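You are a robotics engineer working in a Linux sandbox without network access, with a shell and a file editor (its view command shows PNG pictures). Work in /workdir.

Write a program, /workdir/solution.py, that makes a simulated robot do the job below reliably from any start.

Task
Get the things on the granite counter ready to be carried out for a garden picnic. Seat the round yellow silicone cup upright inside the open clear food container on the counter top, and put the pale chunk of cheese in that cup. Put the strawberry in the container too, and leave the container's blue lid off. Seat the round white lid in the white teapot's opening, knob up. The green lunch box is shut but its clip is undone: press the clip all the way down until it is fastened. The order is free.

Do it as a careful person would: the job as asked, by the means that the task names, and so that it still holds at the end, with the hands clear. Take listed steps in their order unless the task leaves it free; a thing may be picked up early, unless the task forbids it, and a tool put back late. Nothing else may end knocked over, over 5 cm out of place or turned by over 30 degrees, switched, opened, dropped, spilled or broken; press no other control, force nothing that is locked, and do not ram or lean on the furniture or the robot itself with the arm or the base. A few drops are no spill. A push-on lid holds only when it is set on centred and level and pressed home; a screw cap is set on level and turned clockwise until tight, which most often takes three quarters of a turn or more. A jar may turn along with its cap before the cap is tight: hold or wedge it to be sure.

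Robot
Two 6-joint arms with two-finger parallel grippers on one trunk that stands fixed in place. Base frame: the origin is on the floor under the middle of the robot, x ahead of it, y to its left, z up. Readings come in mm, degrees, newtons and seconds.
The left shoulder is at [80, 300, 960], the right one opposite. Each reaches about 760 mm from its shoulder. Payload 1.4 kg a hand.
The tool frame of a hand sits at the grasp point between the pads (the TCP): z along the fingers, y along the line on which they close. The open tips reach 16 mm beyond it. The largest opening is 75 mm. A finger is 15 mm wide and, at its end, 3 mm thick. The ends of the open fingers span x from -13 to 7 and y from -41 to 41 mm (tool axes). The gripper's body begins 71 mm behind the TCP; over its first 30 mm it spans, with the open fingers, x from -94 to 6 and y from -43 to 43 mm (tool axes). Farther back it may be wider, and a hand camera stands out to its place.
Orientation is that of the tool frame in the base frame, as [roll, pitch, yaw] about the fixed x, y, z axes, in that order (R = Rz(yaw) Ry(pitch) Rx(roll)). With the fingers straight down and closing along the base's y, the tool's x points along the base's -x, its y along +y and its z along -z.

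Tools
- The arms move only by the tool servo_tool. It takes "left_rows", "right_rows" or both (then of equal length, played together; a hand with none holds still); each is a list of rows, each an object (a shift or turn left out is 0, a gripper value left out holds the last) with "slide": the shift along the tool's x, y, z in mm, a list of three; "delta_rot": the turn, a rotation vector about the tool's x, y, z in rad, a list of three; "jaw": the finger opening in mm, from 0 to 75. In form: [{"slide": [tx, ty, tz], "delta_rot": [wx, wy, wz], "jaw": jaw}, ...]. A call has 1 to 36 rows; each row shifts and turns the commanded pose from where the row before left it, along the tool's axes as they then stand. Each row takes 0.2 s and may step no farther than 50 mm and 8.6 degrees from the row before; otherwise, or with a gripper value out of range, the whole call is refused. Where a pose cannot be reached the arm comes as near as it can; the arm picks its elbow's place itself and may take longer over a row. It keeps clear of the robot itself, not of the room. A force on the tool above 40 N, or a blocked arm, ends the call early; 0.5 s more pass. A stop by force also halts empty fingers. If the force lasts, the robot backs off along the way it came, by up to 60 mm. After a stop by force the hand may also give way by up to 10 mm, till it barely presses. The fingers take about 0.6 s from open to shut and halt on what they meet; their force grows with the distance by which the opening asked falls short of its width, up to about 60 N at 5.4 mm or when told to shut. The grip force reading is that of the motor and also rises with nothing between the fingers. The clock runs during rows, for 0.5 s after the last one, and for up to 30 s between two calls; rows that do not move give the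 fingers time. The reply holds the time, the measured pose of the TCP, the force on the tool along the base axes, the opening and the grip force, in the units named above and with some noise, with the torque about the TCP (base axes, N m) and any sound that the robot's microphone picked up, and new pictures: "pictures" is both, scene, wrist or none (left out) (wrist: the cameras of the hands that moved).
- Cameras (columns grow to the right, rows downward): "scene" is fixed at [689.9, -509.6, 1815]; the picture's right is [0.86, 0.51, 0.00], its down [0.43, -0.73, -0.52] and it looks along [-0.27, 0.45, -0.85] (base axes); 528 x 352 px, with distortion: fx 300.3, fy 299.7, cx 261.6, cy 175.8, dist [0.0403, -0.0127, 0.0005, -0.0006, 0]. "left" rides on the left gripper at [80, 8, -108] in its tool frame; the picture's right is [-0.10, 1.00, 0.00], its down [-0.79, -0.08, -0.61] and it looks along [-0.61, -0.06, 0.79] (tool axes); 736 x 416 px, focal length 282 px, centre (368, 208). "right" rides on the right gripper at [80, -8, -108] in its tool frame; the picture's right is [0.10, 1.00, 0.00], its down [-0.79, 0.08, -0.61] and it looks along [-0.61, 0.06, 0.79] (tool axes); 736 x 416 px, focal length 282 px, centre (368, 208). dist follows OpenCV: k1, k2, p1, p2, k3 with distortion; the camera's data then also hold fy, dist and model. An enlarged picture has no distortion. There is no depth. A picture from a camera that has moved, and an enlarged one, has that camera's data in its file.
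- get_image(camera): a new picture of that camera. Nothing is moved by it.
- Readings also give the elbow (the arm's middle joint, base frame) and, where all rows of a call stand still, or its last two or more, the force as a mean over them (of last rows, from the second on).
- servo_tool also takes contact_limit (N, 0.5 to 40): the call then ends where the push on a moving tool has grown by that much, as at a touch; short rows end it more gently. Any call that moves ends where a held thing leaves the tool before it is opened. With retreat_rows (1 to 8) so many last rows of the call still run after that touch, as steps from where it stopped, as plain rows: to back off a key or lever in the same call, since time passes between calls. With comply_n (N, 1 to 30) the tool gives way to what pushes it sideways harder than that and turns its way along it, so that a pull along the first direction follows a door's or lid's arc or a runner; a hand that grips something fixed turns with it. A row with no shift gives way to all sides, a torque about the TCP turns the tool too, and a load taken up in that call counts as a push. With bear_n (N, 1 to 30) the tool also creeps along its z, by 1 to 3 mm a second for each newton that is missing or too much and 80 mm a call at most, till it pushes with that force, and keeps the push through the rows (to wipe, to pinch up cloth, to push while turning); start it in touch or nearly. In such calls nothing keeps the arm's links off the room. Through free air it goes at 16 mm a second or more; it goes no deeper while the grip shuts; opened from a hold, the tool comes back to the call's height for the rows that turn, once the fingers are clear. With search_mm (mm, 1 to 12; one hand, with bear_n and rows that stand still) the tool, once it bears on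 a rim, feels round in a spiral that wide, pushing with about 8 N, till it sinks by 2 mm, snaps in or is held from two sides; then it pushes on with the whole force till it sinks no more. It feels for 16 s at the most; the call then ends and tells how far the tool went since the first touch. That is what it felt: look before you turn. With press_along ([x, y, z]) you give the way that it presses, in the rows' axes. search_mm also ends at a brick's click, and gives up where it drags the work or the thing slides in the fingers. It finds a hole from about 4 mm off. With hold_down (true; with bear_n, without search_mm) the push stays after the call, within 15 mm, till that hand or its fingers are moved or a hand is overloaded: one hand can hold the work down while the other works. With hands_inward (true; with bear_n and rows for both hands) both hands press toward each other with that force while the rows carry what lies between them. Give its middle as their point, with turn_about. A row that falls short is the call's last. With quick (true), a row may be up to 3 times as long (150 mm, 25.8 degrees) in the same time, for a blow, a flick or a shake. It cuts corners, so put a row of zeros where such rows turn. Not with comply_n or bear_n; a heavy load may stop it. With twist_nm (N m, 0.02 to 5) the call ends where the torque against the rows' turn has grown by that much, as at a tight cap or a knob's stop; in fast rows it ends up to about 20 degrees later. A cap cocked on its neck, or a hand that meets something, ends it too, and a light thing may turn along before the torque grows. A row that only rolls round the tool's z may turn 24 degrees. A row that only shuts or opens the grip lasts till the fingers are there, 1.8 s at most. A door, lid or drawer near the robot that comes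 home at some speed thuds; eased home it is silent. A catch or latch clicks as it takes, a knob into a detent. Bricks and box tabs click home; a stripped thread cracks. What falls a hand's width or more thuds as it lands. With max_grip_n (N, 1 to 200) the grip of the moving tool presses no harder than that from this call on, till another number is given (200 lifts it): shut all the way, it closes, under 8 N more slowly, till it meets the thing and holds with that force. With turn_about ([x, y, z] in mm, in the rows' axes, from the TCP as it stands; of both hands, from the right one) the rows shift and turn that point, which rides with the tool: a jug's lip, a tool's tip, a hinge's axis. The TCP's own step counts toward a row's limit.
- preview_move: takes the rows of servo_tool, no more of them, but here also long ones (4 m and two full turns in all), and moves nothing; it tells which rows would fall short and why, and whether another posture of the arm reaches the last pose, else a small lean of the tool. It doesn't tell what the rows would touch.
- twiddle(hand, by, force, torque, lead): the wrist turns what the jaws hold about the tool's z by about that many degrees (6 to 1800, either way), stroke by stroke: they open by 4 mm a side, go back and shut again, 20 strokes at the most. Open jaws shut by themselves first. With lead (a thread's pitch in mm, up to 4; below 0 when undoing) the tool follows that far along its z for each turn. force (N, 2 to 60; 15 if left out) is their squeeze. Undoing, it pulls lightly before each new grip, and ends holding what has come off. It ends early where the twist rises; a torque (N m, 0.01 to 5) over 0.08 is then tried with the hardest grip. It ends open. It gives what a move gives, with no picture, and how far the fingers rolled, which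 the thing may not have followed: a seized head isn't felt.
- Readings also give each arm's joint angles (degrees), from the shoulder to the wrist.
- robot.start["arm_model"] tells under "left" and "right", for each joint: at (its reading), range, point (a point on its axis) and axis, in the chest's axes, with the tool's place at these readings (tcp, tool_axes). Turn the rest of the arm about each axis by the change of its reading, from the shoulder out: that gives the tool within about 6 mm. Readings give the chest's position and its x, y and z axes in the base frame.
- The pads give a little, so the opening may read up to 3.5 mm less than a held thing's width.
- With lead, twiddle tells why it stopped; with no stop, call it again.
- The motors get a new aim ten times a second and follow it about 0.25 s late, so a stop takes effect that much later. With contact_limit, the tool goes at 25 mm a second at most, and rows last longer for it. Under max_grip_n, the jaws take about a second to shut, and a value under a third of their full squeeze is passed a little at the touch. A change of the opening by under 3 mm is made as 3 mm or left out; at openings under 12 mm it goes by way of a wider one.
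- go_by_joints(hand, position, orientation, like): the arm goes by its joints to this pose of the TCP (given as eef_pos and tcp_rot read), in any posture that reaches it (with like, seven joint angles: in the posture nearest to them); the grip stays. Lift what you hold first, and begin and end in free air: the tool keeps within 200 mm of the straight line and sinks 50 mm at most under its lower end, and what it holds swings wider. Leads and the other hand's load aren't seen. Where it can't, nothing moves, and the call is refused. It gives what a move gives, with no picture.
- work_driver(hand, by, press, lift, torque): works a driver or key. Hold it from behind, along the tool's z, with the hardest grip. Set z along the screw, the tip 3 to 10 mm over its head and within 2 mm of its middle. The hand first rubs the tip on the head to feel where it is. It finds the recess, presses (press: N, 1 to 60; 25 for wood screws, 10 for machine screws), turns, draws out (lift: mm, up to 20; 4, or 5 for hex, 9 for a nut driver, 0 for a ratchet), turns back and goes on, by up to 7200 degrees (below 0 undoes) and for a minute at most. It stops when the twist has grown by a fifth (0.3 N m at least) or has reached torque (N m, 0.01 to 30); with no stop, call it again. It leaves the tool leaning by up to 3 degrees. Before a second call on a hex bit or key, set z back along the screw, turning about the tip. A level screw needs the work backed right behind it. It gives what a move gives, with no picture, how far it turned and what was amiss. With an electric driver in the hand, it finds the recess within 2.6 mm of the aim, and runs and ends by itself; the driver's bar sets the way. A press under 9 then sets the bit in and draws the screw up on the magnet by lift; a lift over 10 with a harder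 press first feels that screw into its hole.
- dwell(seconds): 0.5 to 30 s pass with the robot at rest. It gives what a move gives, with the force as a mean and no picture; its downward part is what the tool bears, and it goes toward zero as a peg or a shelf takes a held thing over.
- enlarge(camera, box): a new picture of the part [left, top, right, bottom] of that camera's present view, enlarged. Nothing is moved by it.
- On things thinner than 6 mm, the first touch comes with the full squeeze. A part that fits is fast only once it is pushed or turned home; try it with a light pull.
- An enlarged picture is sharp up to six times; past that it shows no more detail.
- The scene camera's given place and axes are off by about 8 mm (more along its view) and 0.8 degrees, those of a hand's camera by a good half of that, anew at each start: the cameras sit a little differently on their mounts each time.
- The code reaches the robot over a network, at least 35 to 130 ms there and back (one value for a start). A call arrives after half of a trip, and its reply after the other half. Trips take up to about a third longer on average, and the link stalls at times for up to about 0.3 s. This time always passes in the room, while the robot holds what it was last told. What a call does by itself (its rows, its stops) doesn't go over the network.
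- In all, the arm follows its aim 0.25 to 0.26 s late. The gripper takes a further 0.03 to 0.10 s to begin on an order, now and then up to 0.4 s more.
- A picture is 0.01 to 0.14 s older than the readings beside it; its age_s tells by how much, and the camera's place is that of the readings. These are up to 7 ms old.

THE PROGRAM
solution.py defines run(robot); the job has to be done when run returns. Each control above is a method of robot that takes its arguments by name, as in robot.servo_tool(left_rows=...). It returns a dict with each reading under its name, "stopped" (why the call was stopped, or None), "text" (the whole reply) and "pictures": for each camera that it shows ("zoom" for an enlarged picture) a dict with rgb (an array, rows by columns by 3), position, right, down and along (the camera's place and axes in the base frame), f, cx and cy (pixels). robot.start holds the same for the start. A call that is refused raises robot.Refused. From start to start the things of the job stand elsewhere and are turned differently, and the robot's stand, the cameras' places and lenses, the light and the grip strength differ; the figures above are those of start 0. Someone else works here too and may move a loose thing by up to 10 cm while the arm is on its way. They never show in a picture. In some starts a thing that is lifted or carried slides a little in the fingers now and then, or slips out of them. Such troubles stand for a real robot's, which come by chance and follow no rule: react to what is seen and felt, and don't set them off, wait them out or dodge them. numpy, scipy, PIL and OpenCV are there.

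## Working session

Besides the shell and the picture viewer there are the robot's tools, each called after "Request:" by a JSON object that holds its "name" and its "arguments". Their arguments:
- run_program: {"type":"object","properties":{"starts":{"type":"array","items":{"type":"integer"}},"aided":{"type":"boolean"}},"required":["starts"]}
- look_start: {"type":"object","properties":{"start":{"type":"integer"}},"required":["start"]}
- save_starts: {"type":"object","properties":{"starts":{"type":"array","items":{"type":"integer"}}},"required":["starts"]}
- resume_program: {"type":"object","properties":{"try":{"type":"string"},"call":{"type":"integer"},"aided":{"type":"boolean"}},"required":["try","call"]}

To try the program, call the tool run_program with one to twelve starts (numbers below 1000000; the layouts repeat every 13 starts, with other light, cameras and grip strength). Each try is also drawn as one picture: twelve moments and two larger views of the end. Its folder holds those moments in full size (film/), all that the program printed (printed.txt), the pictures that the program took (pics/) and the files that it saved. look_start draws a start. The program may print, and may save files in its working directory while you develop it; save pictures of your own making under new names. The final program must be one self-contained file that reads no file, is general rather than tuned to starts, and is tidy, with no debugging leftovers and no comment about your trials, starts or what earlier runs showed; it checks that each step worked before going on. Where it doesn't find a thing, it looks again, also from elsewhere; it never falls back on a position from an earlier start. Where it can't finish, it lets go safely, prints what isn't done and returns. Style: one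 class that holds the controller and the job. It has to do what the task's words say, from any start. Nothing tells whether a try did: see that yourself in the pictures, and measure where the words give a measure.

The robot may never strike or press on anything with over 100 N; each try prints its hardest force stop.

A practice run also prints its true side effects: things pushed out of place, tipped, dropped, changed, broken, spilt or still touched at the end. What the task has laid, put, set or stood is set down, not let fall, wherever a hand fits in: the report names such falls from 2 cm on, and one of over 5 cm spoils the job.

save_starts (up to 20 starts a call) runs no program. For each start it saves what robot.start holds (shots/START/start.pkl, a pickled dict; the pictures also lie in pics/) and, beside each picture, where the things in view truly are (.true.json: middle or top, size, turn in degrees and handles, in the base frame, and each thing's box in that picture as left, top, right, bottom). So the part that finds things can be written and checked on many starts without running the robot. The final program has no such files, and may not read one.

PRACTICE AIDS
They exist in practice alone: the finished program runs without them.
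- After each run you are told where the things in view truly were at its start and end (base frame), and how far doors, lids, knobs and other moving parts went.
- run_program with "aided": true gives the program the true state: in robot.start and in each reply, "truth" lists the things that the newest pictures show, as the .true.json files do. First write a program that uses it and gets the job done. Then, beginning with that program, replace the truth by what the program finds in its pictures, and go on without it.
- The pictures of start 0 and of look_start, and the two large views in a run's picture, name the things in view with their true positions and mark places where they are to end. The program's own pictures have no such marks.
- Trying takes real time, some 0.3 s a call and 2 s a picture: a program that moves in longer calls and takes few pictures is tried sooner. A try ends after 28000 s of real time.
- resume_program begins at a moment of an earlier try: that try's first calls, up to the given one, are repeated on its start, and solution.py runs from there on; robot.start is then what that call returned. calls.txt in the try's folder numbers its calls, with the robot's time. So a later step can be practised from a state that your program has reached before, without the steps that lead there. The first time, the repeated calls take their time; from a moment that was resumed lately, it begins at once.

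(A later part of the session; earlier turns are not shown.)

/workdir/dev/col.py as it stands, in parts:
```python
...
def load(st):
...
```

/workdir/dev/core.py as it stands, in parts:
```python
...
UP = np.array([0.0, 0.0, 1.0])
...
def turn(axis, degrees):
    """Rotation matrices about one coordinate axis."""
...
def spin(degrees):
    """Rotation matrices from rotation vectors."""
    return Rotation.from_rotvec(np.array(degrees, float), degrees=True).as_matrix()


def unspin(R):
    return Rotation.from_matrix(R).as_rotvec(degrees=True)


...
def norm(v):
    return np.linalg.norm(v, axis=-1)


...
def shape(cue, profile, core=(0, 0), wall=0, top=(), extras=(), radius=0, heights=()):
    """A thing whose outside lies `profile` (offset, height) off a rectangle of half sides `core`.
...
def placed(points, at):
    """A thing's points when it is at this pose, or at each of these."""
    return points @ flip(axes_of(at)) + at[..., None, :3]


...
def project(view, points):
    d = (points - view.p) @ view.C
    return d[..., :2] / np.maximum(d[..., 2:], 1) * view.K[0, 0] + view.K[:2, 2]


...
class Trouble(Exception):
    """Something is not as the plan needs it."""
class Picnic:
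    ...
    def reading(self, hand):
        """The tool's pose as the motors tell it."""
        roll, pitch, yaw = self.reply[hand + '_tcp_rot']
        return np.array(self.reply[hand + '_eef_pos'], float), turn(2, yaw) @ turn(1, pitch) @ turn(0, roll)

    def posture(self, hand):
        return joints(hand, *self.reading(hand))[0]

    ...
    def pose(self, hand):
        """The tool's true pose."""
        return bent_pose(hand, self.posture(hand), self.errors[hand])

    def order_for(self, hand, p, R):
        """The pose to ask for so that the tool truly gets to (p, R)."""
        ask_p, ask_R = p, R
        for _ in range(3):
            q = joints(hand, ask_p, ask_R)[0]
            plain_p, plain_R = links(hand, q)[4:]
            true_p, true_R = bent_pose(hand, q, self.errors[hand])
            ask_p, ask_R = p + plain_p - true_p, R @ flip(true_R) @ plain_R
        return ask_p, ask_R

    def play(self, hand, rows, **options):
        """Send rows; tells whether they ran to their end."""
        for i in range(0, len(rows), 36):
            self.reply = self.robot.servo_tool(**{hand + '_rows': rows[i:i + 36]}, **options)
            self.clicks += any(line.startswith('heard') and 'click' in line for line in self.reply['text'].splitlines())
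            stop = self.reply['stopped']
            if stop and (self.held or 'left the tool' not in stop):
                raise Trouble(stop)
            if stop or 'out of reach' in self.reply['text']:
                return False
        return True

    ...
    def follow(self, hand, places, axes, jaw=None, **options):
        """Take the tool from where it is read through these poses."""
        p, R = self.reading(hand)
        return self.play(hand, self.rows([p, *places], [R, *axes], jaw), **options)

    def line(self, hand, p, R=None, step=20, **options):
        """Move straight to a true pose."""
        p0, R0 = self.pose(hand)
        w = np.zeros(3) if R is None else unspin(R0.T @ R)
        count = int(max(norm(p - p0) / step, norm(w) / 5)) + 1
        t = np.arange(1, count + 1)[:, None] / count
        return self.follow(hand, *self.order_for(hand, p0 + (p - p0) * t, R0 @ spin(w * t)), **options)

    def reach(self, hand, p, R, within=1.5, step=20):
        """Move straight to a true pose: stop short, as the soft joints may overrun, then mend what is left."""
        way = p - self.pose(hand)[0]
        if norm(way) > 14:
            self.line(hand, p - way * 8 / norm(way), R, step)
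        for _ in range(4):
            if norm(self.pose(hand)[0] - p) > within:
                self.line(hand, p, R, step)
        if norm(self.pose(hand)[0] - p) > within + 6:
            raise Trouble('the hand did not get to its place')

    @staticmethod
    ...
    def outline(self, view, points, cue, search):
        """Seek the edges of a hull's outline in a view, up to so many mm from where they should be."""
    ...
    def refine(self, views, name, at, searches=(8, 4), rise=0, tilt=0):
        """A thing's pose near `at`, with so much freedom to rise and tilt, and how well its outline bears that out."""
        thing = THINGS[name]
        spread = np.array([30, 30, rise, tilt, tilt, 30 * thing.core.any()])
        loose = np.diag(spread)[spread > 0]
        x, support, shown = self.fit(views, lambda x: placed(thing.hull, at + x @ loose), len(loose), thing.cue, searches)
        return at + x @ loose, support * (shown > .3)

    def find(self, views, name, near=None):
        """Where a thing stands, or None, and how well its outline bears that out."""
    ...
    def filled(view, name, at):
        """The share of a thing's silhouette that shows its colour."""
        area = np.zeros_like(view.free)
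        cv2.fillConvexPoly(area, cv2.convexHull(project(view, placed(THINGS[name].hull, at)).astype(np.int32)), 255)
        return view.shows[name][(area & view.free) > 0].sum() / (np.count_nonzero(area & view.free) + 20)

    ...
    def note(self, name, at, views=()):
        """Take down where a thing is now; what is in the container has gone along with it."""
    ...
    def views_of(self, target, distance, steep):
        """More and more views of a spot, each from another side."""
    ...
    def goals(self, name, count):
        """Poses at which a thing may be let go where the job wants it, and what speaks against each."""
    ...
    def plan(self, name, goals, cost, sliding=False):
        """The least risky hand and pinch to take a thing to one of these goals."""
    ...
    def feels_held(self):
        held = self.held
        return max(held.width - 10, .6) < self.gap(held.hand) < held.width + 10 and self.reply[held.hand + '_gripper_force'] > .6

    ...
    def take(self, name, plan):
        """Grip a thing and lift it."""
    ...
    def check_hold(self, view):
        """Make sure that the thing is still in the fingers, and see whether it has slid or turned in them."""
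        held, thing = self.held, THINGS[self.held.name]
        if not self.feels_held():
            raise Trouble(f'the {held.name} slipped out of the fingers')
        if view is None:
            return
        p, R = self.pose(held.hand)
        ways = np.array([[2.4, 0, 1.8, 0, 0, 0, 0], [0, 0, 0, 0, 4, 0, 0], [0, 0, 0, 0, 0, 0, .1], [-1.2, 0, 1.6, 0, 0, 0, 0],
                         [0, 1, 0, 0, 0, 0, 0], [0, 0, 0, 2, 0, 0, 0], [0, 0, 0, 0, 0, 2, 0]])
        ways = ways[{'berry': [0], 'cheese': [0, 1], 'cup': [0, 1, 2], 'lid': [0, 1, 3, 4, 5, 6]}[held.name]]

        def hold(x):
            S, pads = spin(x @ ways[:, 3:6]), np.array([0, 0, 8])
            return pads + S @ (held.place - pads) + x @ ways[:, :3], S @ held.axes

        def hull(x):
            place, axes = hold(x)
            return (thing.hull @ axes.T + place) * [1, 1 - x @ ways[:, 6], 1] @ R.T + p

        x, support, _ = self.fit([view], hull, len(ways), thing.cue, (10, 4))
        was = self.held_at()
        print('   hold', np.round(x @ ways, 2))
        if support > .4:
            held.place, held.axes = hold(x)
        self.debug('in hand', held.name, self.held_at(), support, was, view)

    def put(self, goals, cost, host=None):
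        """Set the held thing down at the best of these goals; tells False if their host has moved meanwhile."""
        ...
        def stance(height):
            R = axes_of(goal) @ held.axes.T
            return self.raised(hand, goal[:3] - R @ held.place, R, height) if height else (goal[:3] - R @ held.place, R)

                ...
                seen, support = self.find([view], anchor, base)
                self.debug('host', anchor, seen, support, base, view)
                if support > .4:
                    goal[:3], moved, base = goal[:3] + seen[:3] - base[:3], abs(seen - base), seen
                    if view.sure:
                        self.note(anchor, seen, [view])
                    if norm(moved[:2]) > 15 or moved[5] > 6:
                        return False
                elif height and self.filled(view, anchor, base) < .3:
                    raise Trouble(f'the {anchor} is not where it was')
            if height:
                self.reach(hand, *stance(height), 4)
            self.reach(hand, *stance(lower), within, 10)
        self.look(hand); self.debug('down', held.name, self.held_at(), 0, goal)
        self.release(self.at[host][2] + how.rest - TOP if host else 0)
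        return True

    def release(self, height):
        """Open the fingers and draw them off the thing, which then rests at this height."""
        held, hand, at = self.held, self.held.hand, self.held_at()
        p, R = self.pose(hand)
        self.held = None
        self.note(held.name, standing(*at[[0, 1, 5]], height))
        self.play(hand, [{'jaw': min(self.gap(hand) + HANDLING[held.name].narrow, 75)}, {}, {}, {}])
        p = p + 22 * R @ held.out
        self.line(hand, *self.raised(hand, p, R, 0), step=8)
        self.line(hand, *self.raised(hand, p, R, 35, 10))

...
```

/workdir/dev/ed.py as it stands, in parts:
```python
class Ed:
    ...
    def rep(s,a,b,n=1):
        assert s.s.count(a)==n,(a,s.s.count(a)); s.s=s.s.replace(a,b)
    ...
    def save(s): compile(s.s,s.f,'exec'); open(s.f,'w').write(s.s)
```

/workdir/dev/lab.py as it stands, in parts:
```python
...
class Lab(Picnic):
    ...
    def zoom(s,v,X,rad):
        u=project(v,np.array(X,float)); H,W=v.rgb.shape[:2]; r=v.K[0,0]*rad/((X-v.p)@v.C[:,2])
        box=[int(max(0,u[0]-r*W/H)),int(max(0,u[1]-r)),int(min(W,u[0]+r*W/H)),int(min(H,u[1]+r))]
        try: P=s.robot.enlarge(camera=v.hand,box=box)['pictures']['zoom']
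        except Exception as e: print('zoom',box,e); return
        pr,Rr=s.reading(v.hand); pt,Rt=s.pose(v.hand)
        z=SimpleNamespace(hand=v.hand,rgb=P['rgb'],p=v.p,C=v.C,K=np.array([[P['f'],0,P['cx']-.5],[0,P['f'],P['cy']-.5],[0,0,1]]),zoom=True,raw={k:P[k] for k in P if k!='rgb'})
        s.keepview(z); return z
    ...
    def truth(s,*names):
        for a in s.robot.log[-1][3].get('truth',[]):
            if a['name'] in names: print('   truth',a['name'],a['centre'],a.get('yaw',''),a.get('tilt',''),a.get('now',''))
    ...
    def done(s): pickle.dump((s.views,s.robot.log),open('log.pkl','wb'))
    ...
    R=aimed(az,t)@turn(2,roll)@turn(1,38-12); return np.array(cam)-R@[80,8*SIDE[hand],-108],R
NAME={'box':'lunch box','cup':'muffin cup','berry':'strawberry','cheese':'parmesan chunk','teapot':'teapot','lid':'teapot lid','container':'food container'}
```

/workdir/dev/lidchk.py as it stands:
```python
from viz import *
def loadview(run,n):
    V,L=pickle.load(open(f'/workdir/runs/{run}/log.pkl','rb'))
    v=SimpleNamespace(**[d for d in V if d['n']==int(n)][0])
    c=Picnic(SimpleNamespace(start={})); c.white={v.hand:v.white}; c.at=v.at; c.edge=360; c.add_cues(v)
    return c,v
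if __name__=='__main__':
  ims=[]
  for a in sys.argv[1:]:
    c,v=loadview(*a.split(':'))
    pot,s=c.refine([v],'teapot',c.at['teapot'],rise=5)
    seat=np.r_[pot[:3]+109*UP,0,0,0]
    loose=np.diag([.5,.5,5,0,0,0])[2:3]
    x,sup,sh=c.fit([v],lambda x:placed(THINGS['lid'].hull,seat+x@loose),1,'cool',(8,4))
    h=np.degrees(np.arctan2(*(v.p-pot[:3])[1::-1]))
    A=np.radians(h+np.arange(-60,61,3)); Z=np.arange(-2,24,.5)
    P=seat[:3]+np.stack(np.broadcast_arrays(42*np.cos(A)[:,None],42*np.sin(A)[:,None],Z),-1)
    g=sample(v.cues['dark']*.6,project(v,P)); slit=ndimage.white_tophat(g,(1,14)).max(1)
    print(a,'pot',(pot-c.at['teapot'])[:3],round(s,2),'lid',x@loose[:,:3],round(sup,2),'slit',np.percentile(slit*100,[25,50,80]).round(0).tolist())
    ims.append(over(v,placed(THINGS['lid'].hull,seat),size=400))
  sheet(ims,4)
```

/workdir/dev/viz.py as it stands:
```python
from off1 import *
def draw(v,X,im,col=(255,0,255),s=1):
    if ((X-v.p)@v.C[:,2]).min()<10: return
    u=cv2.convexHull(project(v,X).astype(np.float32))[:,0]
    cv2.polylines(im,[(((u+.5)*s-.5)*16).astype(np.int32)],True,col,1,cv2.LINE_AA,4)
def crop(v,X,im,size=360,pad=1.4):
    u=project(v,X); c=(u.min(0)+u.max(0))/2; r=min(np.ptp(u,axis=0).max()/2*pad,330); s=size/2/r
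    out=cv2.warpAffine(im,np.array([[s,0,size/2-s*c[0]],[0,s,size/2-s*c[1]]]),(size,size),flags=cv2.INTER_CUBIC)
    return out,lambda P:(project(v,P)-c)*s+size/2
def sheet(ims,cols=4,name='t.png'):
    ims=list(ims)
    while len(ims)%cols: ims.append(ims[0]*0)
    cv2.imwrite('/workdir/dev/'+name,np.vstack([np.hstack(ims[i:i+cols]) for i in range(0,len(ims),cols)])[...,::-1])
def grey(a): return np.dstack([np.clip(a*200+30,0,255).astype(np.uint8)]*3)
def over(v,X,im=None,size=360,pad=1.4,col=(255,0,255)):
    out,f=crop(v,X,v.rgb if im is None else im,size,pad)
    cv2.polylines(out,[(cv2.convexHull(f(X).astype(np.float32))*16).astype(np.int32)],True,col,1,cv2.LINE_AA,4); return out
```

View /workdir/dev/t.png

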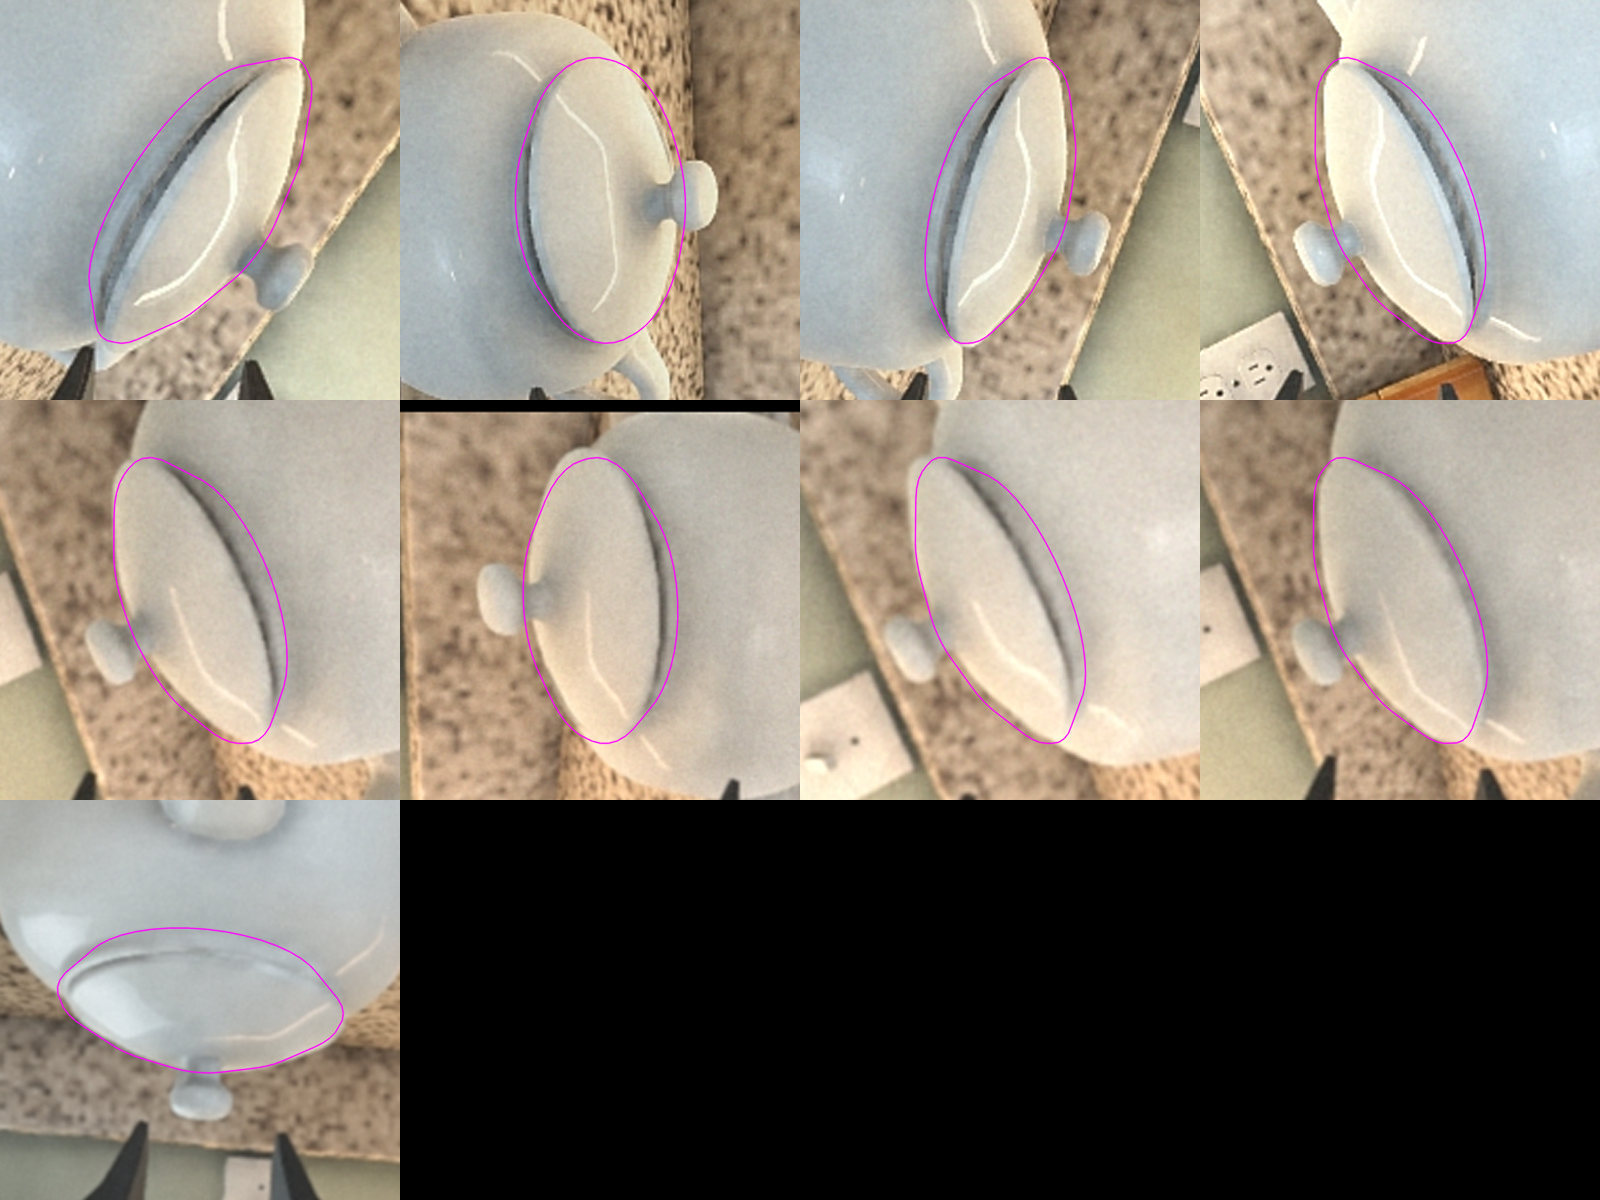

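```bash
cd /workdir/dev && cat ed.py
python3 - <<'E'
from ed import Ed
e=Ed('core.py')
e.rep('''            stop = self.reply['stopped']
            if stop and (self.held or 'left the tool' not in stop):
                raise Trouble(stop)
''','''            stop = self.reply['stopped']
            if stop and ('left the tool' not in stop or self.held and not self.feels_held()):
                raise Trouble(stop)
''')
e.rep('''        p0, R0 = self.pose(hand)
        w = np.zeros(3) if R is None else unspin(R0.T @ R)
        count = int(max(norm(p - p0) / step, norm(w) / 5)) + 1
        t = np.arange(1, count + 1)[:, None] / count
        return self.follow(hand, *self.order_for(hand, p0 + (p - p0) * t, R0 @ spin(w * t)), **options)
''','''        for _ in range(3):
            p0, R0 = self.pose(hand)
            w = np.zeros(3) if R is None else unspin(R0.T @ R)
            count = int(max(norm(p - p0) / step, norm(w) / 5)) + 1
            t = np.arange(1, count + 1)[:, None] / count
            if self.follow(hand, *self.order_for(hand, p0 + (p - p0) * t, R0 @ spin(w * t))):
                break
''')
e.rep("def line(self, hand, p, R=None, step=20, **options):","def line(self, hand, p, R=None, step=20):")
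e.rep('''        for _ in range(4):
            if norm(self.pose(hand)[0] - p) > within:
                self.line(hand, p, R, step)
        if norm(self.pose(hand)[0] - p) > within + 6:
            raise Trouble('the hand did not get to its place')
''','''        for i in range(9):
            if norm((self.pose(hand)[0] - p) * [1, 1, .6]) < within * (1 + i / 12):
                return
            self.line(hand, p, None if i else R, step)
        if norm(self.pose(hand)[0] - p) > within + 8:
            raise Trouble('the hand did not get to its place')
''')
e.rep('''                if support > .4:
                    goal[:3], moved''','''                if support > .4 and (norm(seen[:2] - base[:2]) > 4 or not view.sure):
                    goal[:3], moved''')
e.rep("elif height and self.filled(view, anchor, base) < .3:","elif height and support < .4 and self.filled(view, anchor, base) < .3:")
e.rep('''            self.reach(hand, *stance(lower), within, 10)
''','''            if height or held.name != 'lid':
                self.reach(hand, *stance(lower), within, 10)
            else:
                self.reach(hand, *stance(10), within, 10)
                self.ease_in(hand, 10)
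''')
e.rep('''    def release(self, height):''','''    def ease_in(self, hand, depth):
        """Lower the lid, and circle it under the soft arm's light push so that its plug drops into the opening."""
        p, R = self.reading(hand)
        axes = turn(2, self.posture(hand)[0])
        angle = np.arange(0, 961, 20)
        size = np.interp(angle, (0, 240, 780, 960), (0, 1, 1, 0))
        circling = np.c_[3.5 * size * np.cos(np.radians(angle)), 8 * size * np.sin(np.radians(angle)), 0 * size - depth - 14]
        way = np.vstack([np.linspace([0, 0, 0], circling[0], 9), circling, circling[-1] + 10 * UP])
        self.follow(hand, p + way @ axes.T, [R] * len(way))

    def release(self, height):''')
e.save()
E
cat > ../solution.py <<'E'
import sys
sys.path.insert(0,'/workdir/dev')
from lab import *
class T(Lab):
    def ease_in(s,hand,depth):
        p,R=s.pose(hand); s.reach(hand,p+s.off,R,1.2); s.robot.get_image(camera=hand); s.truth('teapot lid','teapot')
        super().ease_in(hand,depth); print('  sank',s.pose(hand)[0]-p-s.off)
def run(robot):
    c=T(robot,'/workdir/runs/034_start1/surveyed.pkl')
    try:
        for off in ((0,0),(4,0),(-4,0),(0,5),(0,-5)):
            c.off=np.r_[off,0.]; print('OFF',off)
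            c.take('lid',c.plan('lid',*c.goals('lid',600)))
            c.put(*c.goals('lid',600),'teapot')
            for views in c.views_of(c.at['teapot'][:3]+119*UP,200,20):
                v=views[-1]; c.truth('teapot lid','teapot'); c.zoom(v,c.at['teapot'][:3]+119*UP,60)
                pot,s=c.find(views,'teapot',c.at['teapot']); 
                if len(views)==2: break
            c.note('teapot',pot,views); c.at['lid']=np.r_[pot[:3]+109*UP,0,0,0]
    except BaseException:
        import traceback; traceback.print_exc(file=sys.stdout); raise
    finally: c.done()
E
```

```text
class Ed:
    def __init__(s,f='/workdir/dev/core.py'): s.f=f; s.s=open(f).read()
    def rep(s,a,b,n=1):
        assert s.s.count(a)==n,(a,s.s.count(a)); s.s=s.s.replace(a,b)
    def span(s,a,b,new):
        assert s.s.count(a)==1,(a,s.s.count(a))
        i=s.s.index(a); j=s.s.index(b,i+1) if b else len(s.s); s.s=s.s[:i]+new+s.s[j:]
    def save(s): compile(s.s,s.f,'exec'); open(s.f,'w').write(s.s)
```

Request:
{"name": "resume_program", "arguments": {"try": "034_start1", "call": 32, "aided": true}}

```text
start 1: the program ran to its end; ended at 349 s after 195 calls; force stops 0; side effects: none; picture: runs/039_start1/film.png
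truly, at the start (base frame, mm): muffin cup middle [635.0, 82.0, 930.0], turned -5.0 degrees; food container middle [617.0, -63.0, 943.0], turned 173.0 degrees; parmesan chunk middle [506.0, -62.0, 927.0], turned 11.0 degrees; strawberry middle [440.0, 66.0, 928.0], turned -36.0 degrees; teapot lid middle [515.0, -283.0, 934.0], turned -9.0 degrees; teapot middle [749.0, -286.0, 973.0], turned -57.0 degrees; lunch box clip middle [539.0, 252.0, 976.0], turned to 90.0 degrees (shut 0.0, open 90.0); dishwasher start button middle [426.0, -575.0, 835.0], slid to -0.0 (shut 0.0, open 3.0); lunch box middle [626.0, 252.0, 936.0], turned -90.0 degrees; lunch box lid middle [627.0, 254.0, 982.0], turned to -0.0 degrees (shut 0.0, open 105.0); narrow cabinet drawer middle [631.0, 137.0, 775.0], slid to 0.0 (shut 0.0, open 400.0); dishwasher door middle [455.0, -372.0, 489.0], turned to 0.0 degrees (shut 0.0, open 88.0)
truly, at the end (base frame, mm): muffin cup middle [635.0, 82.0, 930.0], turned -5.0 degrees; food container middle [617.0, -63.0, 943.0], turned 173.0 degrees; parmesan chunk middle [506.0, -62.0, 927.0], turned 11.0 degrees; strawberry middle [440.0, 66.0, 928.0], turned -36.0 degrees; teapot lid middle [746.0, -293.0, 1043.0], turned -17.0 degrees; teapot middle [747.0, -289.0, 973.0], turned -62.0 degrees; lunch box clip middle [539.0, 252.0, 976.0], turned to 90.0 degrees (shut 0.0, open 90.0); lid middle [770.0, -58.0, 919.0], turned -90.0 degrees; lunch box lid middle [627.0, 254.0, 982.0], turned to -0.0 degrees (shut 0.0, open 105.0); lunch box middle [626.0, 252.0, 936.0], turned -90.0 degrees; garbage disposal switch middle [1037.0, -480.0, 1081.0], turned to -24.0 degrees (shut -24.0, open 24.0)
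truly, parts that move: lunch box clip turns from 0 (shut) to 90 (open) degrees: 90 at the start, 90 to 90 on the way, 90 at the end; dishwasher start button slides from 0 (shut) to 3 (open) mm: -0 at the start, -0 to -0 on the way, -0 at the end; lunch box lid turns from 0 (shut) to 105 (open) degrees: -0 at the start, -0 to -0 on the way, -0 at the end; narrow cabinet drawer slides from 0 (shut) to 400 (open) mm: 0 at the start, 0 to 0 on the way, 0 at the end; dishwasher door turns from 0 (shut) to 88 (open) degrees: 0 at the start, 0 to 0 on the way, 0 at the end; garbage disposal switch turns from -24 (shut) to 24 (open) degrees: -24 at the start, -24 to -24 on the way, -24 at the end
 19
   host teapot [ 744.9 -294.2  972.9] [  0.   0. 300.] d [-2.3 -0.3  0. ] sup 0.68 fill 0.61 gap 18.4 27.8 TRUE [ 747. -289.  973.] -61.0 0
   truth teapot lid [746.0, -289.0, 1053.0] -17.0 1 
   truth teapot [747.0, -289.0, 973.0] -61.0 0 
  sank [-0.6 -0.4 -8.7]
 [171] look right False moved [0. 0. 0.] at [ 734.8 -290.9 1066.2] tilt 75
   down lid [ 747.4 -290.1 1045.6] [ -0.5  -0.6 179.5] d [0.3 3.6 1.1] sup 0.00 gap 18.4 28.1 TRUE [ 745. -291. 1046.] -17.0 0
 [176] look right 271 moved [-0.2  0.4 -0.4] at [ 687.5 -314.1 1069.4] tilt 59
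   truth teapot lid [745.0, -291.0, 1043.0] -17.0 0 
   truth teapot [747.0, -289.0, 973.0] -62.0 0 
 [179] look right 227 moved [-0.4 -0.3 -0.1] at [ 677.7 -324.3 1089.5] tilt 62
   truth teapot lid [745.0, -291.0, 1043.0] -17.0 0 
   truth teapot [747.0, -289.0, 973.0] -62.0 0 
OFF (0, -5)
 [182] look right 194 moved [-0.1 -0.5  0. ] at [ 608.  -299.4 1128.1] tilt 53
   take lid [ 740.9 -293.9 1043. ] [0. 0. 0.] d [-5.8  0.7  0. ] sup 0.64 fill 0.47 TRUE [ 745. -291. 1043.] -17.0 0
   shut lid gap 18.4 28.9 TRUE [ 745. -291. 1043.] -17.0 0
 [197] look right 216 moved [ 0.1  1.  -0.3] at [ 602.3 -293.6 1129.2] tilt 52
   hold [ 4.1  1.6  4.5  0.2 -0.1 -0.3  0. ]
   in hand lid [ 603.8 -291.9 1107. ] [-0.4 21.2  0.3] d [ 1.1  1.5 -6. ] sup 0.72 fill 0.08 gap 18.4 28.5 TRUE [ 605. -292. 1108.] -18.0 21
   put risk 0.6466606066959539 [  0.    0.  110.5]
 [199] look right 193 moved [-0.3  0.1 -0.1] at [ 615.6 -296.1 1137.5] tilt 53
   hold [-1.1  0.2  1.5 -0.3  0.7 -0.3  0. ]
   in hand lid [ 619.2 -294.4 1115.4] [-0.6 21.   0.4] d [1.4 0.  0.2] sup 0.76 fill 0.07 gap 18.4 28.4 TRUE [ 618. -294. 1116.] -18.0 21
   host teapot [ 744.3 -294.6  972.9] [  0.   0. 300.] d [-2.3 -0.   0. ] sup 0.71 fill 0.60 gap 18.4 28.4 TRUE [ 747. -289.  973.] -62.0 0
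   truth teapot lid [746.0, -299.0, 1053.0] -18.0 1 
   truth teapot [747.0, -289.0, 973.0] -62.0 0 
  sank [-1.9  3.  -5.8]
 [218] look right False moved [0. 0. 0.] at [ 734.4 -298.5 1068. ] tilt 75
   down lid [ 745.7 -296.6 1048.8] [ 0.3 -0.4 -0.2] d [-0.7 -1.9  4.3] sup 0.00 gap 18.4 28.3 TRUE [ 745. -295. 1048.] -17.0 1
 [223] look right 275 moved [0.2 0.3 0.1] at [ 685.7 -314.7 1069.3] tilt 59
   truth teapot lid [746.0, -293.0, 1043.0] -17.0 0 
   truth teapot [747.0, -289.0, 973.0] -62.0 0 
 [226] look right 224 moved [-0.5 -0.2 -0. ] at [ 676.4 -326.7 1088.1] tilt 62
   truth teapot lid [746.0, -293.0, 1043.0] -17.0 0 
   truth teapot [747.0, -289.0, 973.0] -62.0 0
```

```bash
cd /workdir && grep -v "look\|hold\|put risk" runs/039_start1/printed.txt | cut -c1-170
```

```text
OFF (0, 0)
   take lid [ 513.9 -282.7  934. ] [  0.   0. 180.] d [0.9 0.3 0. ] sup 0.84 fill 0.86 TRUE [ 515. -283.  934.] -9.0 0
   shut lid gap 18.8 26.7 TRUE [ 515. -282.  934.] -9.0 0
   in hand lid [ 498.2 -280.6 1022.2] [ -0.1  26.4 179.6] d [ 1.7  0.7 -0.1] sup 0.65 fill 0.43 gap 18.8 26.3 TRUE [ 498. -281. 1023.] -10.0 25
   in hand lid [ 626.1 -291.6 1102.5] [ -0.7  21.1 180. ] d [ 0.8 -0.2 -1. ] sup 0.80 fill 0.06 gap 18.8 26.3 TRUE [ 625. -291. 1104.] -9.0 21
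   host teapot [ 746.6 -291.   972.9] [  0.   0. 300.] d [-2.3 -0.   0. ] sup 0.67 fill 0.71 gap 18.8 26.3 TRUE [ 749. -286.  973.] -57.0 0
   truth teapot lid [748.0, -289.0, 1054.0] -8.0 1 
   truth teapot [749.0, -286.0, 973.0] -57.0 0 
  sank [-0.5 -1.4 -9.6]
   down lid [ 749.2 -292.7 1046.2] [   0.3   -1.  -179.8] d [ 0.6 -1.6  1.7] sup 0.00 gap 18.6 25.8 TRUE [ 748. -291. 1046.] -11.0 0
   truth teapot lid [749.0, -291.0, 1043.0] -11.0 0 
   truth teapot [749.0, -286.0, 973.0] -57.0 0 
   truth teapot lid [749.0, -291.0, 1043.0] -11.0 0 
   truth teapot [749.0, -286.0, 973.0] -57.0 0 
OFF (4, 0)
   take lid [ 744.3 -293.3 1043. ] [  0.   0. 180.] d [-5. -2.  0.] sup 0.55 fill 0.50 TRUE [ 749. -291. 1043.] -11.0 0
   shut lid gap 18.6 29.5 TRUE [ 749. -291. 1043.] -11.0 0
   in hand lid [ 608.2 -293.1 1113.7] [  -1.1   19.6 -179.5] d [ 8.3 -0.8 -3.5] sup 0.70 fill 0.07 gap 18.4 28.5 TRUE [ 605. -292. 1115.] -12.0 19
   in hand lid [ 630.  -290.5 1111.1] [  -0.6   18.3 -178.8] d [0.9 1.6 0.3] sup 0.67 fill 0.05 gap 18.4 29.8 TRUE [ 626. -290. 1113.] -11.0 17
   host teapot [ 747.3 -291.8  972.9] [  0.   0. 300.] d [-2.  -0.4  0. ] sup 0.70 fill 0.55 gap 18.4 29.8 TRUE [ 749. -286.  973.] -57.0 0
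   truth teapot lid [749.0, -290.0, 1054.0] -12.0 2 
   truth teapot [749.0, -286.0, 973.0] -57.0 0 
  sank [  1.6   0.9 -10.7]
   down lid [ 755.5 -290.9 1043.4] [  -0.1   -1.4 -179.4] d [ 6.7  0.4 -1.1] sup 0.00 gap 18.4 29.0 TRUE [ 750. -289. 1044.] -13.0 1
   truth teapot lid [750.0, -289.0, 1043.0] -13.0 0 
   truth teapot [749.0, -286.0, 973.0] -57.0 0 
   truth teapot lid [750.0, -289.0, 1043.0] -13.0 0 
   truth teapot [749.0, -286.0, 973.0] -57.0 0 
OFF (-4, 0)
   take lid [ 745.4 -291.8 1043. ] [  0.   0. 180.] d [-3.9 -0.2  0. ] sup 0.69 fill 0.48 TRUE [ 750. -289. 1043.] -13.0 0
   shut lid gap 18.4 28.1 TRUE [ 750. -290. 1043.] -13.0 0
   in hand lid [ 608.5 -292.6 1112.4] [  -0.8   21.6 -179.4] d [ 5.6 -0.5 -3.4] sup 0.76 fill 0.05 gap 18.4 28.4 TRUE [ 607. -292. 1114.] -14.0 21
   in hand lid [ 618.8 -291.6 1112.7] [  -0.4   20.  -179.2] d [0.7 0.  0.3] sup 0.75 fill 0.05 gap 18.4 27.9 TRUE [ 616. -291. 1114.] -14.0 19
   host teapot [ 747.1 -291.9  972.9] [  0.   0. 300.] d [-2.2 -0.3  0. ] sup 0.68 fill 0.59 gap 18.4 27.9 TRUE [ 749. -286.  973.] -57.0 0
   truth teapot lid [743.0, -289.0, 1050.0] -13.0 0 
   truth teapot [749.0, -286.0, 973.0] -57.0 0 
  sank [-0.5 -0.7 -4.1]
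   down lid [ 745.4 -292.3 1049.2] [ -0.1  -1.6 179.8] d [-3.3 -0.8  4.7] sup 0.00 gap 18.4 28.0 TRUE [ 744. -290. 1048.] -15.0 5
   truth teapot lid [747.0, -290.0, 1043.0] -16.0 0 
   truth teapot [747.0, -289.0, 973.0] -61.0 0 
   truth teapot lid [747.0, -290.0, 1043.0] -16.0 0 
   truth teapot [747.0, -289.0, 973.0] -61.0 0 
OFF (0, 5)
   take lid [ 742.  -292.7 1043. ] [  0.   0. 180.] d [-5.3  1.2  0. ] sup 0.56 fill 0.48 TRUE [ 747. -290. 1043.] -16.0 0
   shut lid gap 18.4 27.5 TRUE [ 747. -290. 1043.] -16.0 0
   in hand lid [ 607.8 -292.8 1112.2] [  -0.7   21.6 -179.7] d [ 6.  -0.4 -2.9] sup 0.76 fill 0.07 gap 18.4 27.8 TRUE [ 606. -292. 1113.] -18.0 21
   in hand lid [ 625.6 -290.2 1109.2] [  -0.6   19.9 -178.4] d [0.1 0.9 0.1] sup 0.71 fill 0.06 gap 18.4 27.8 TRUE [ 624. -289. 1110.] -16.0 19
   host teapot [ 744.9 -294.2  972.9] [  0.   0. 300.] d [-2.3 -0.3  0. ] sup 0.68 fill 0.61 gap 18.4 27.8 TRUE [ 747. -289.  973.] -61.0 0
   truth teapot lid [746.0, -289.0, 1053.0] -17.0 1 
   truth teapot [747.0, -289.0, 973.0] -61.0 0 
  sank [-0.6 -0.4 -8.7]
   down lid [ 747.4 -290.1 1045.6] [ -0.5  -0.6 179.5] d [0.3 3.6 1.1] sup 0.00 gap 18.4 28.1 TRUE [ 745. -291. 1046.] -17.0 0
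   truth teapot lid [745.0, -291.0, 1043.0] -17.0 0 
   truth teapot [747.0, -289.0, 973.0] -62.0 0 
   truth teapot lid [745.0, -291.0, 1043.0] -17.0 0 
   truth teapot [747.0, -289.0, 973.0] -62.0 0 
OFF (0, -5)
   take lid [ 740.9 -293.9 1043. ] [0. 0. 0.] d [-5.8  0.7  0. ] sup 0.64 fill 0.47 TRUE [ 745. -291. 1043.] -17.0 0
   shut lid gap 18.4 28.9 TRUE [ 745. -291. 1043.] -17.0 0
   in hand lid [ 603.8 -291.9 1107. ] [-0.4 21.2  0.3] d [ 1.1  1.5 -6. ] sup 0.72 fill 0.08 gap 18.4 28.5 TRUE [ 605. -292. 1108.] -18.0 21
   in hand lid [ 619.2 -294.4 1115.4] [-0.6 21.   0.4] d [1.4 0.  0.2] sup 0.76 fill 0.07 gap 18.4 28.4 TRUE [ 618. -294. 1116.] -18.0 21
   host teapot [ 744.3 -294.6  972.9] [  0.   0. 300.] d [-2.3 -0.   0. ] sup 0.71 fill 0.60 gap 18.4 28.4 TRUE [ 747. -289.  973.] -62.0 0
   truth teapot lid [746.0, -299.0, 1053.0] -18.0 1 
   truth teapot [747.0, -289.0, 973.0] -62.0 0 
  sank [-1.9  3.  -5.8]
   down lid [ 745.7 -296.6 1048.8] [ 0.3 -0.4 -0.2] d [-0.7 -1.9  4.3] sup 0.00 gap 18.4 28.3 TRUE [ 745. -295. 1048.] -17.0 1
   truth teapot lid [746.0, -293.0, 1043.0] -17.0 0 
   truth teapot [747.0, -289.0, 973.0] -62.0 0 
   truth teapot lid [746.0, -293.0, 1043.0] -17.0 0 
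   truth teapot [747.0, -289.0, 973.0] -62.0 0 
```

```bash
cd /workdir/dev && python3 - <<'E'
import pickle
V,L=pickle.load(open('../runs/039_start1/log.pkl','rb'))
print([d['n'] for d in V if d.get('zoom')])
E
python3 lidchk.py $(python3 -c "
import pickle
V,L=pickle.load(open('../runs/039_start1/log.pkl','rb'))
print(*['039_start1:%d'%(d['n']-1) for d in V if d.get('zoom')][:8])")
```

```text
[61, 64, 99, 102, 141, 144, 177, 180, 224, 227]
039_start1:60 pot [ 0.9 -0.7 -0.5] 0.64 lid [ 0.   0.  -1.4] 0.43 slit [13.0, 15.0, 22.0]
039_start1:63 pot [-0.1 -0.3  0.9] 0.67 lid [ 0.   0.  -2.2] 0.54 slit [14.0, 26.0, 41.0]
039_start1:98 pot [ 0.8 -0.6 -0.6] 0.63 lid [ 0.   0.  -0.4] 0.48 slit [7.0, 10.0, 22.0]
039_start1:101 pot [-0.6 -0.7  2. ] 0.56 lid [ 0.   0.  -2.5] 0.52 slit [5.0, 13.0, 16.0]
039_start1:140 pot [-1.6 -2.7 -0.4] 0.66 lid [ 0.  0. -1.] 0.52 slit [12.0, 28.0, 39.0]
039_start1:143 pot [-1.9 -1.4 -1. ] 0.55 lid [ 0.   0.  -0.2] 0.5 slit [7.0, 8.0, 26.0]
039_start1:176 pot [-0.2 -1.1  0.1] 0.68 lid [ 0.   0.  -1.2] 0.48 slit [15.0, 23.0, 32.0]
039_start1:179 pot [-0.7  0.3 -0.8] 0.56 lid [ 0.   0.  -0.7] 0.47 slit [7.0, 11.0, 21.0]
```

View /workdir/dev/t.png

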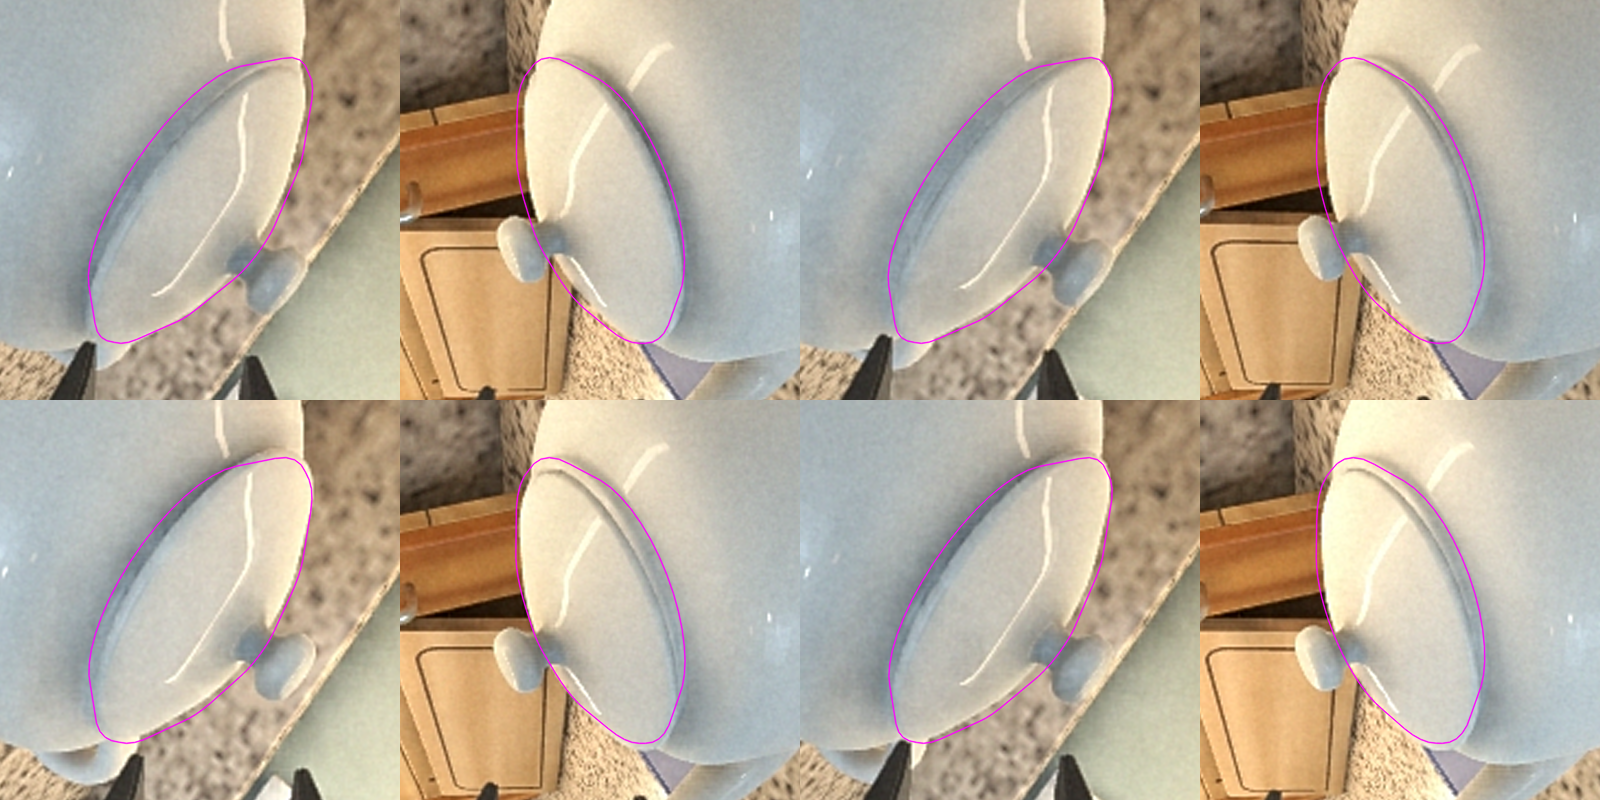

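```bash
cd /workdir/dev && cat > lidchk2.py <<'E'
from lidchk import *
KNOB=shape('cool',[(7,31),(9.5,33.5),(9.7,36.5),(8,39),(4,40)]).hull
def fit(c,views,shapes,count,cue,searches):
    x=np.zeros(count)
    for search in searches+(3,):
        lines=[(k,l) for view in views for k,pts in enumerate(shapes(x)) for l in [c.outline(view,pts,cue,search)] if l and l.open.sum()>3]
        def misfit(y):
            P=shapes(y)
            return np.concatenate([((project(n.view,n.spots(P[k]))-n.edge)*n.normal).sum(1)*n.weight for k,n in lines]+[y])
        x=optimize.least_squares(misfit,x,loss='cauchy',f_scale=max(.7,search/4),max_nfev=12).x
    return x,sum((n.weight*n.near*n.open).sum() for k,n in lines)/sum(n.open.sum() for k,n in lines)
ims=[]
for a in sys.argv[1:]:
    run,ns=a.split(':'); V=[]
    for n in ns.split(','):
        c,v=loadview(run,n); 
        if not V: base=c.at['teapot']
        pot,s=c.refine([v],'teapot',base,rise=5); v.p=v.p-(pot-base)[:3]; V.append(v)
    seat=np.r_[base[:3]+109*UP,0,0,0]; loose=np.diag([3,3,3,5,5,0])[:5]
    x,s=fit(c,V,lambda x:[placed(h,seat+x@loose) for h in (THINGS['lid'].hull,KNOB)],5,'cool',(6,4))
    x0,s0=fit(c,V,lambda x:[placed(h,seat+x@loose) for h in (THINGS['lid'].hull,)],5,'cool',(6,4))
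    print(a,'knob',(x@loose)[:5],round(s,2),' plain',(x0@loose)[:5],round(s0,2))
    for v in V[:2]:
        at=seat+x@loose; im,f=crop(v,placed(THINGS['lid'].hull,seat),v.rgb,400,1.4)
        for h in (THINGS['lid'].hull,KNOB): cv2.polylines(im,[(cv2.convexHull(f(placed(h,at)).astype(np.float32))*16).astype(np.int32)],True,(255,0,255),1,cv2.LINE_AA,4)
        ims.append(im)
sheet(ims[:8],4)
E
python3 lidchk2.py 034_start1:60,97 034_start9:61,65 039_start1:60,63 039_start1:98,101 039_start1:140,143 039_start1:176,179 039_start1:223,226 034_start1:60 034_start1:64 034_start1:97 034_start9:61 034_start9:97 028_start0:58 039_start1:60 039_start1:63 039_start1:140
```

```text
034_start1:60,97 knob [-5.6 -0.2  0.2 -0.7  4.8] 0.57  plain [ 0.1  0.4 -1.7 -1.1  4.7] 0.56
034_start9:61,65 knob [-3.7 -3.5  1.6 -5.   4.5] 0.45  plain [-5.4 -3.3  1.4 -5.3  2.2] 0.37
039_start1:60,63 knob [-1.3 -1.5 -0.9 -0.7  1.1] 0.51  plain [-0.3 -1.3 -1.1 -0.6  1.7] 0.54
039_start1:98,101 knob [-1.3 -0.4 -0.8  2.1  1.1] 0.51  plain [-1.5 -0.7 -0.5  2.1  1.3] 0.43
039_start1:140,143 knob [-1.6  1.7 -0.2  0.5  0.7] 0.54  plain [-0.5  1.6 -0.6  1.   1.3] 0.57
039_start1:176,179 knob [-1.1  1.  -0.6  0.4  1.2] 0.54  plain [-0.3  1.  -0.9  0.6  1.7] 0.55
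039_start1:223,226 knob [-2.2 -1.  -0.5  0.3  2.1] 0.55  plain [ 0.2 -0.8 -1.3 -0.3  2.4] 0.52
034_start1:60 knob [-2.5 -0.8 -0.  -1.6  3.3] 0.48  plain [-0.6 -0.7 -0.4 -2.1  3.2] 0.51
034_start1:64 knob [-12.9  -1.4   2.5  -1.1   6.4] 0.63  plain [-8.4 -1.2  1.  -1.   4.6] 0.57
034_start1:97 knob [-3.1 -0.3 -1.  -2.8  7.5] 0.8  plain [-1.3  0.1 -1.9 -2.2  4.9] 0.79
034_start9:61 knob [-6.4 -5.1  2.5 -5.1  4.5] 0.45  plain [-7.4 -5.8  1.9 -2.8  0.7] 0.41
034_start9:97 knob [-5.7 -2.8  0.3 -0.7  1.1] 0.49  plain [-4.2 -1.9 -0.4 -0.1  0.1] 0.42
028_start0:58 knob [-0.5  1.7  1.   0.   1.8] 0.47  plain [-0.3  1.4  0.4  0.7 -0.2] 0.42
039_start1:60 knob [-5.6 -0.5  0.4  1.2  3.4] 0.47  plain [-7.8 -0.3  0.9  1.7  4. ] 0.52
039_start1:63 knob [-2.7 -3.5 -0.4 -2.6  1.3] 0.62  plain [-2.2 -1.8 -1.1 -2.4  0.4] 0.6
039_start1:140 knob [-2.3  2.1 -0.2  1.4  2.5] 0.57  plain [-8.9  2.8  1.7  2.8  4.2] 0.59
```

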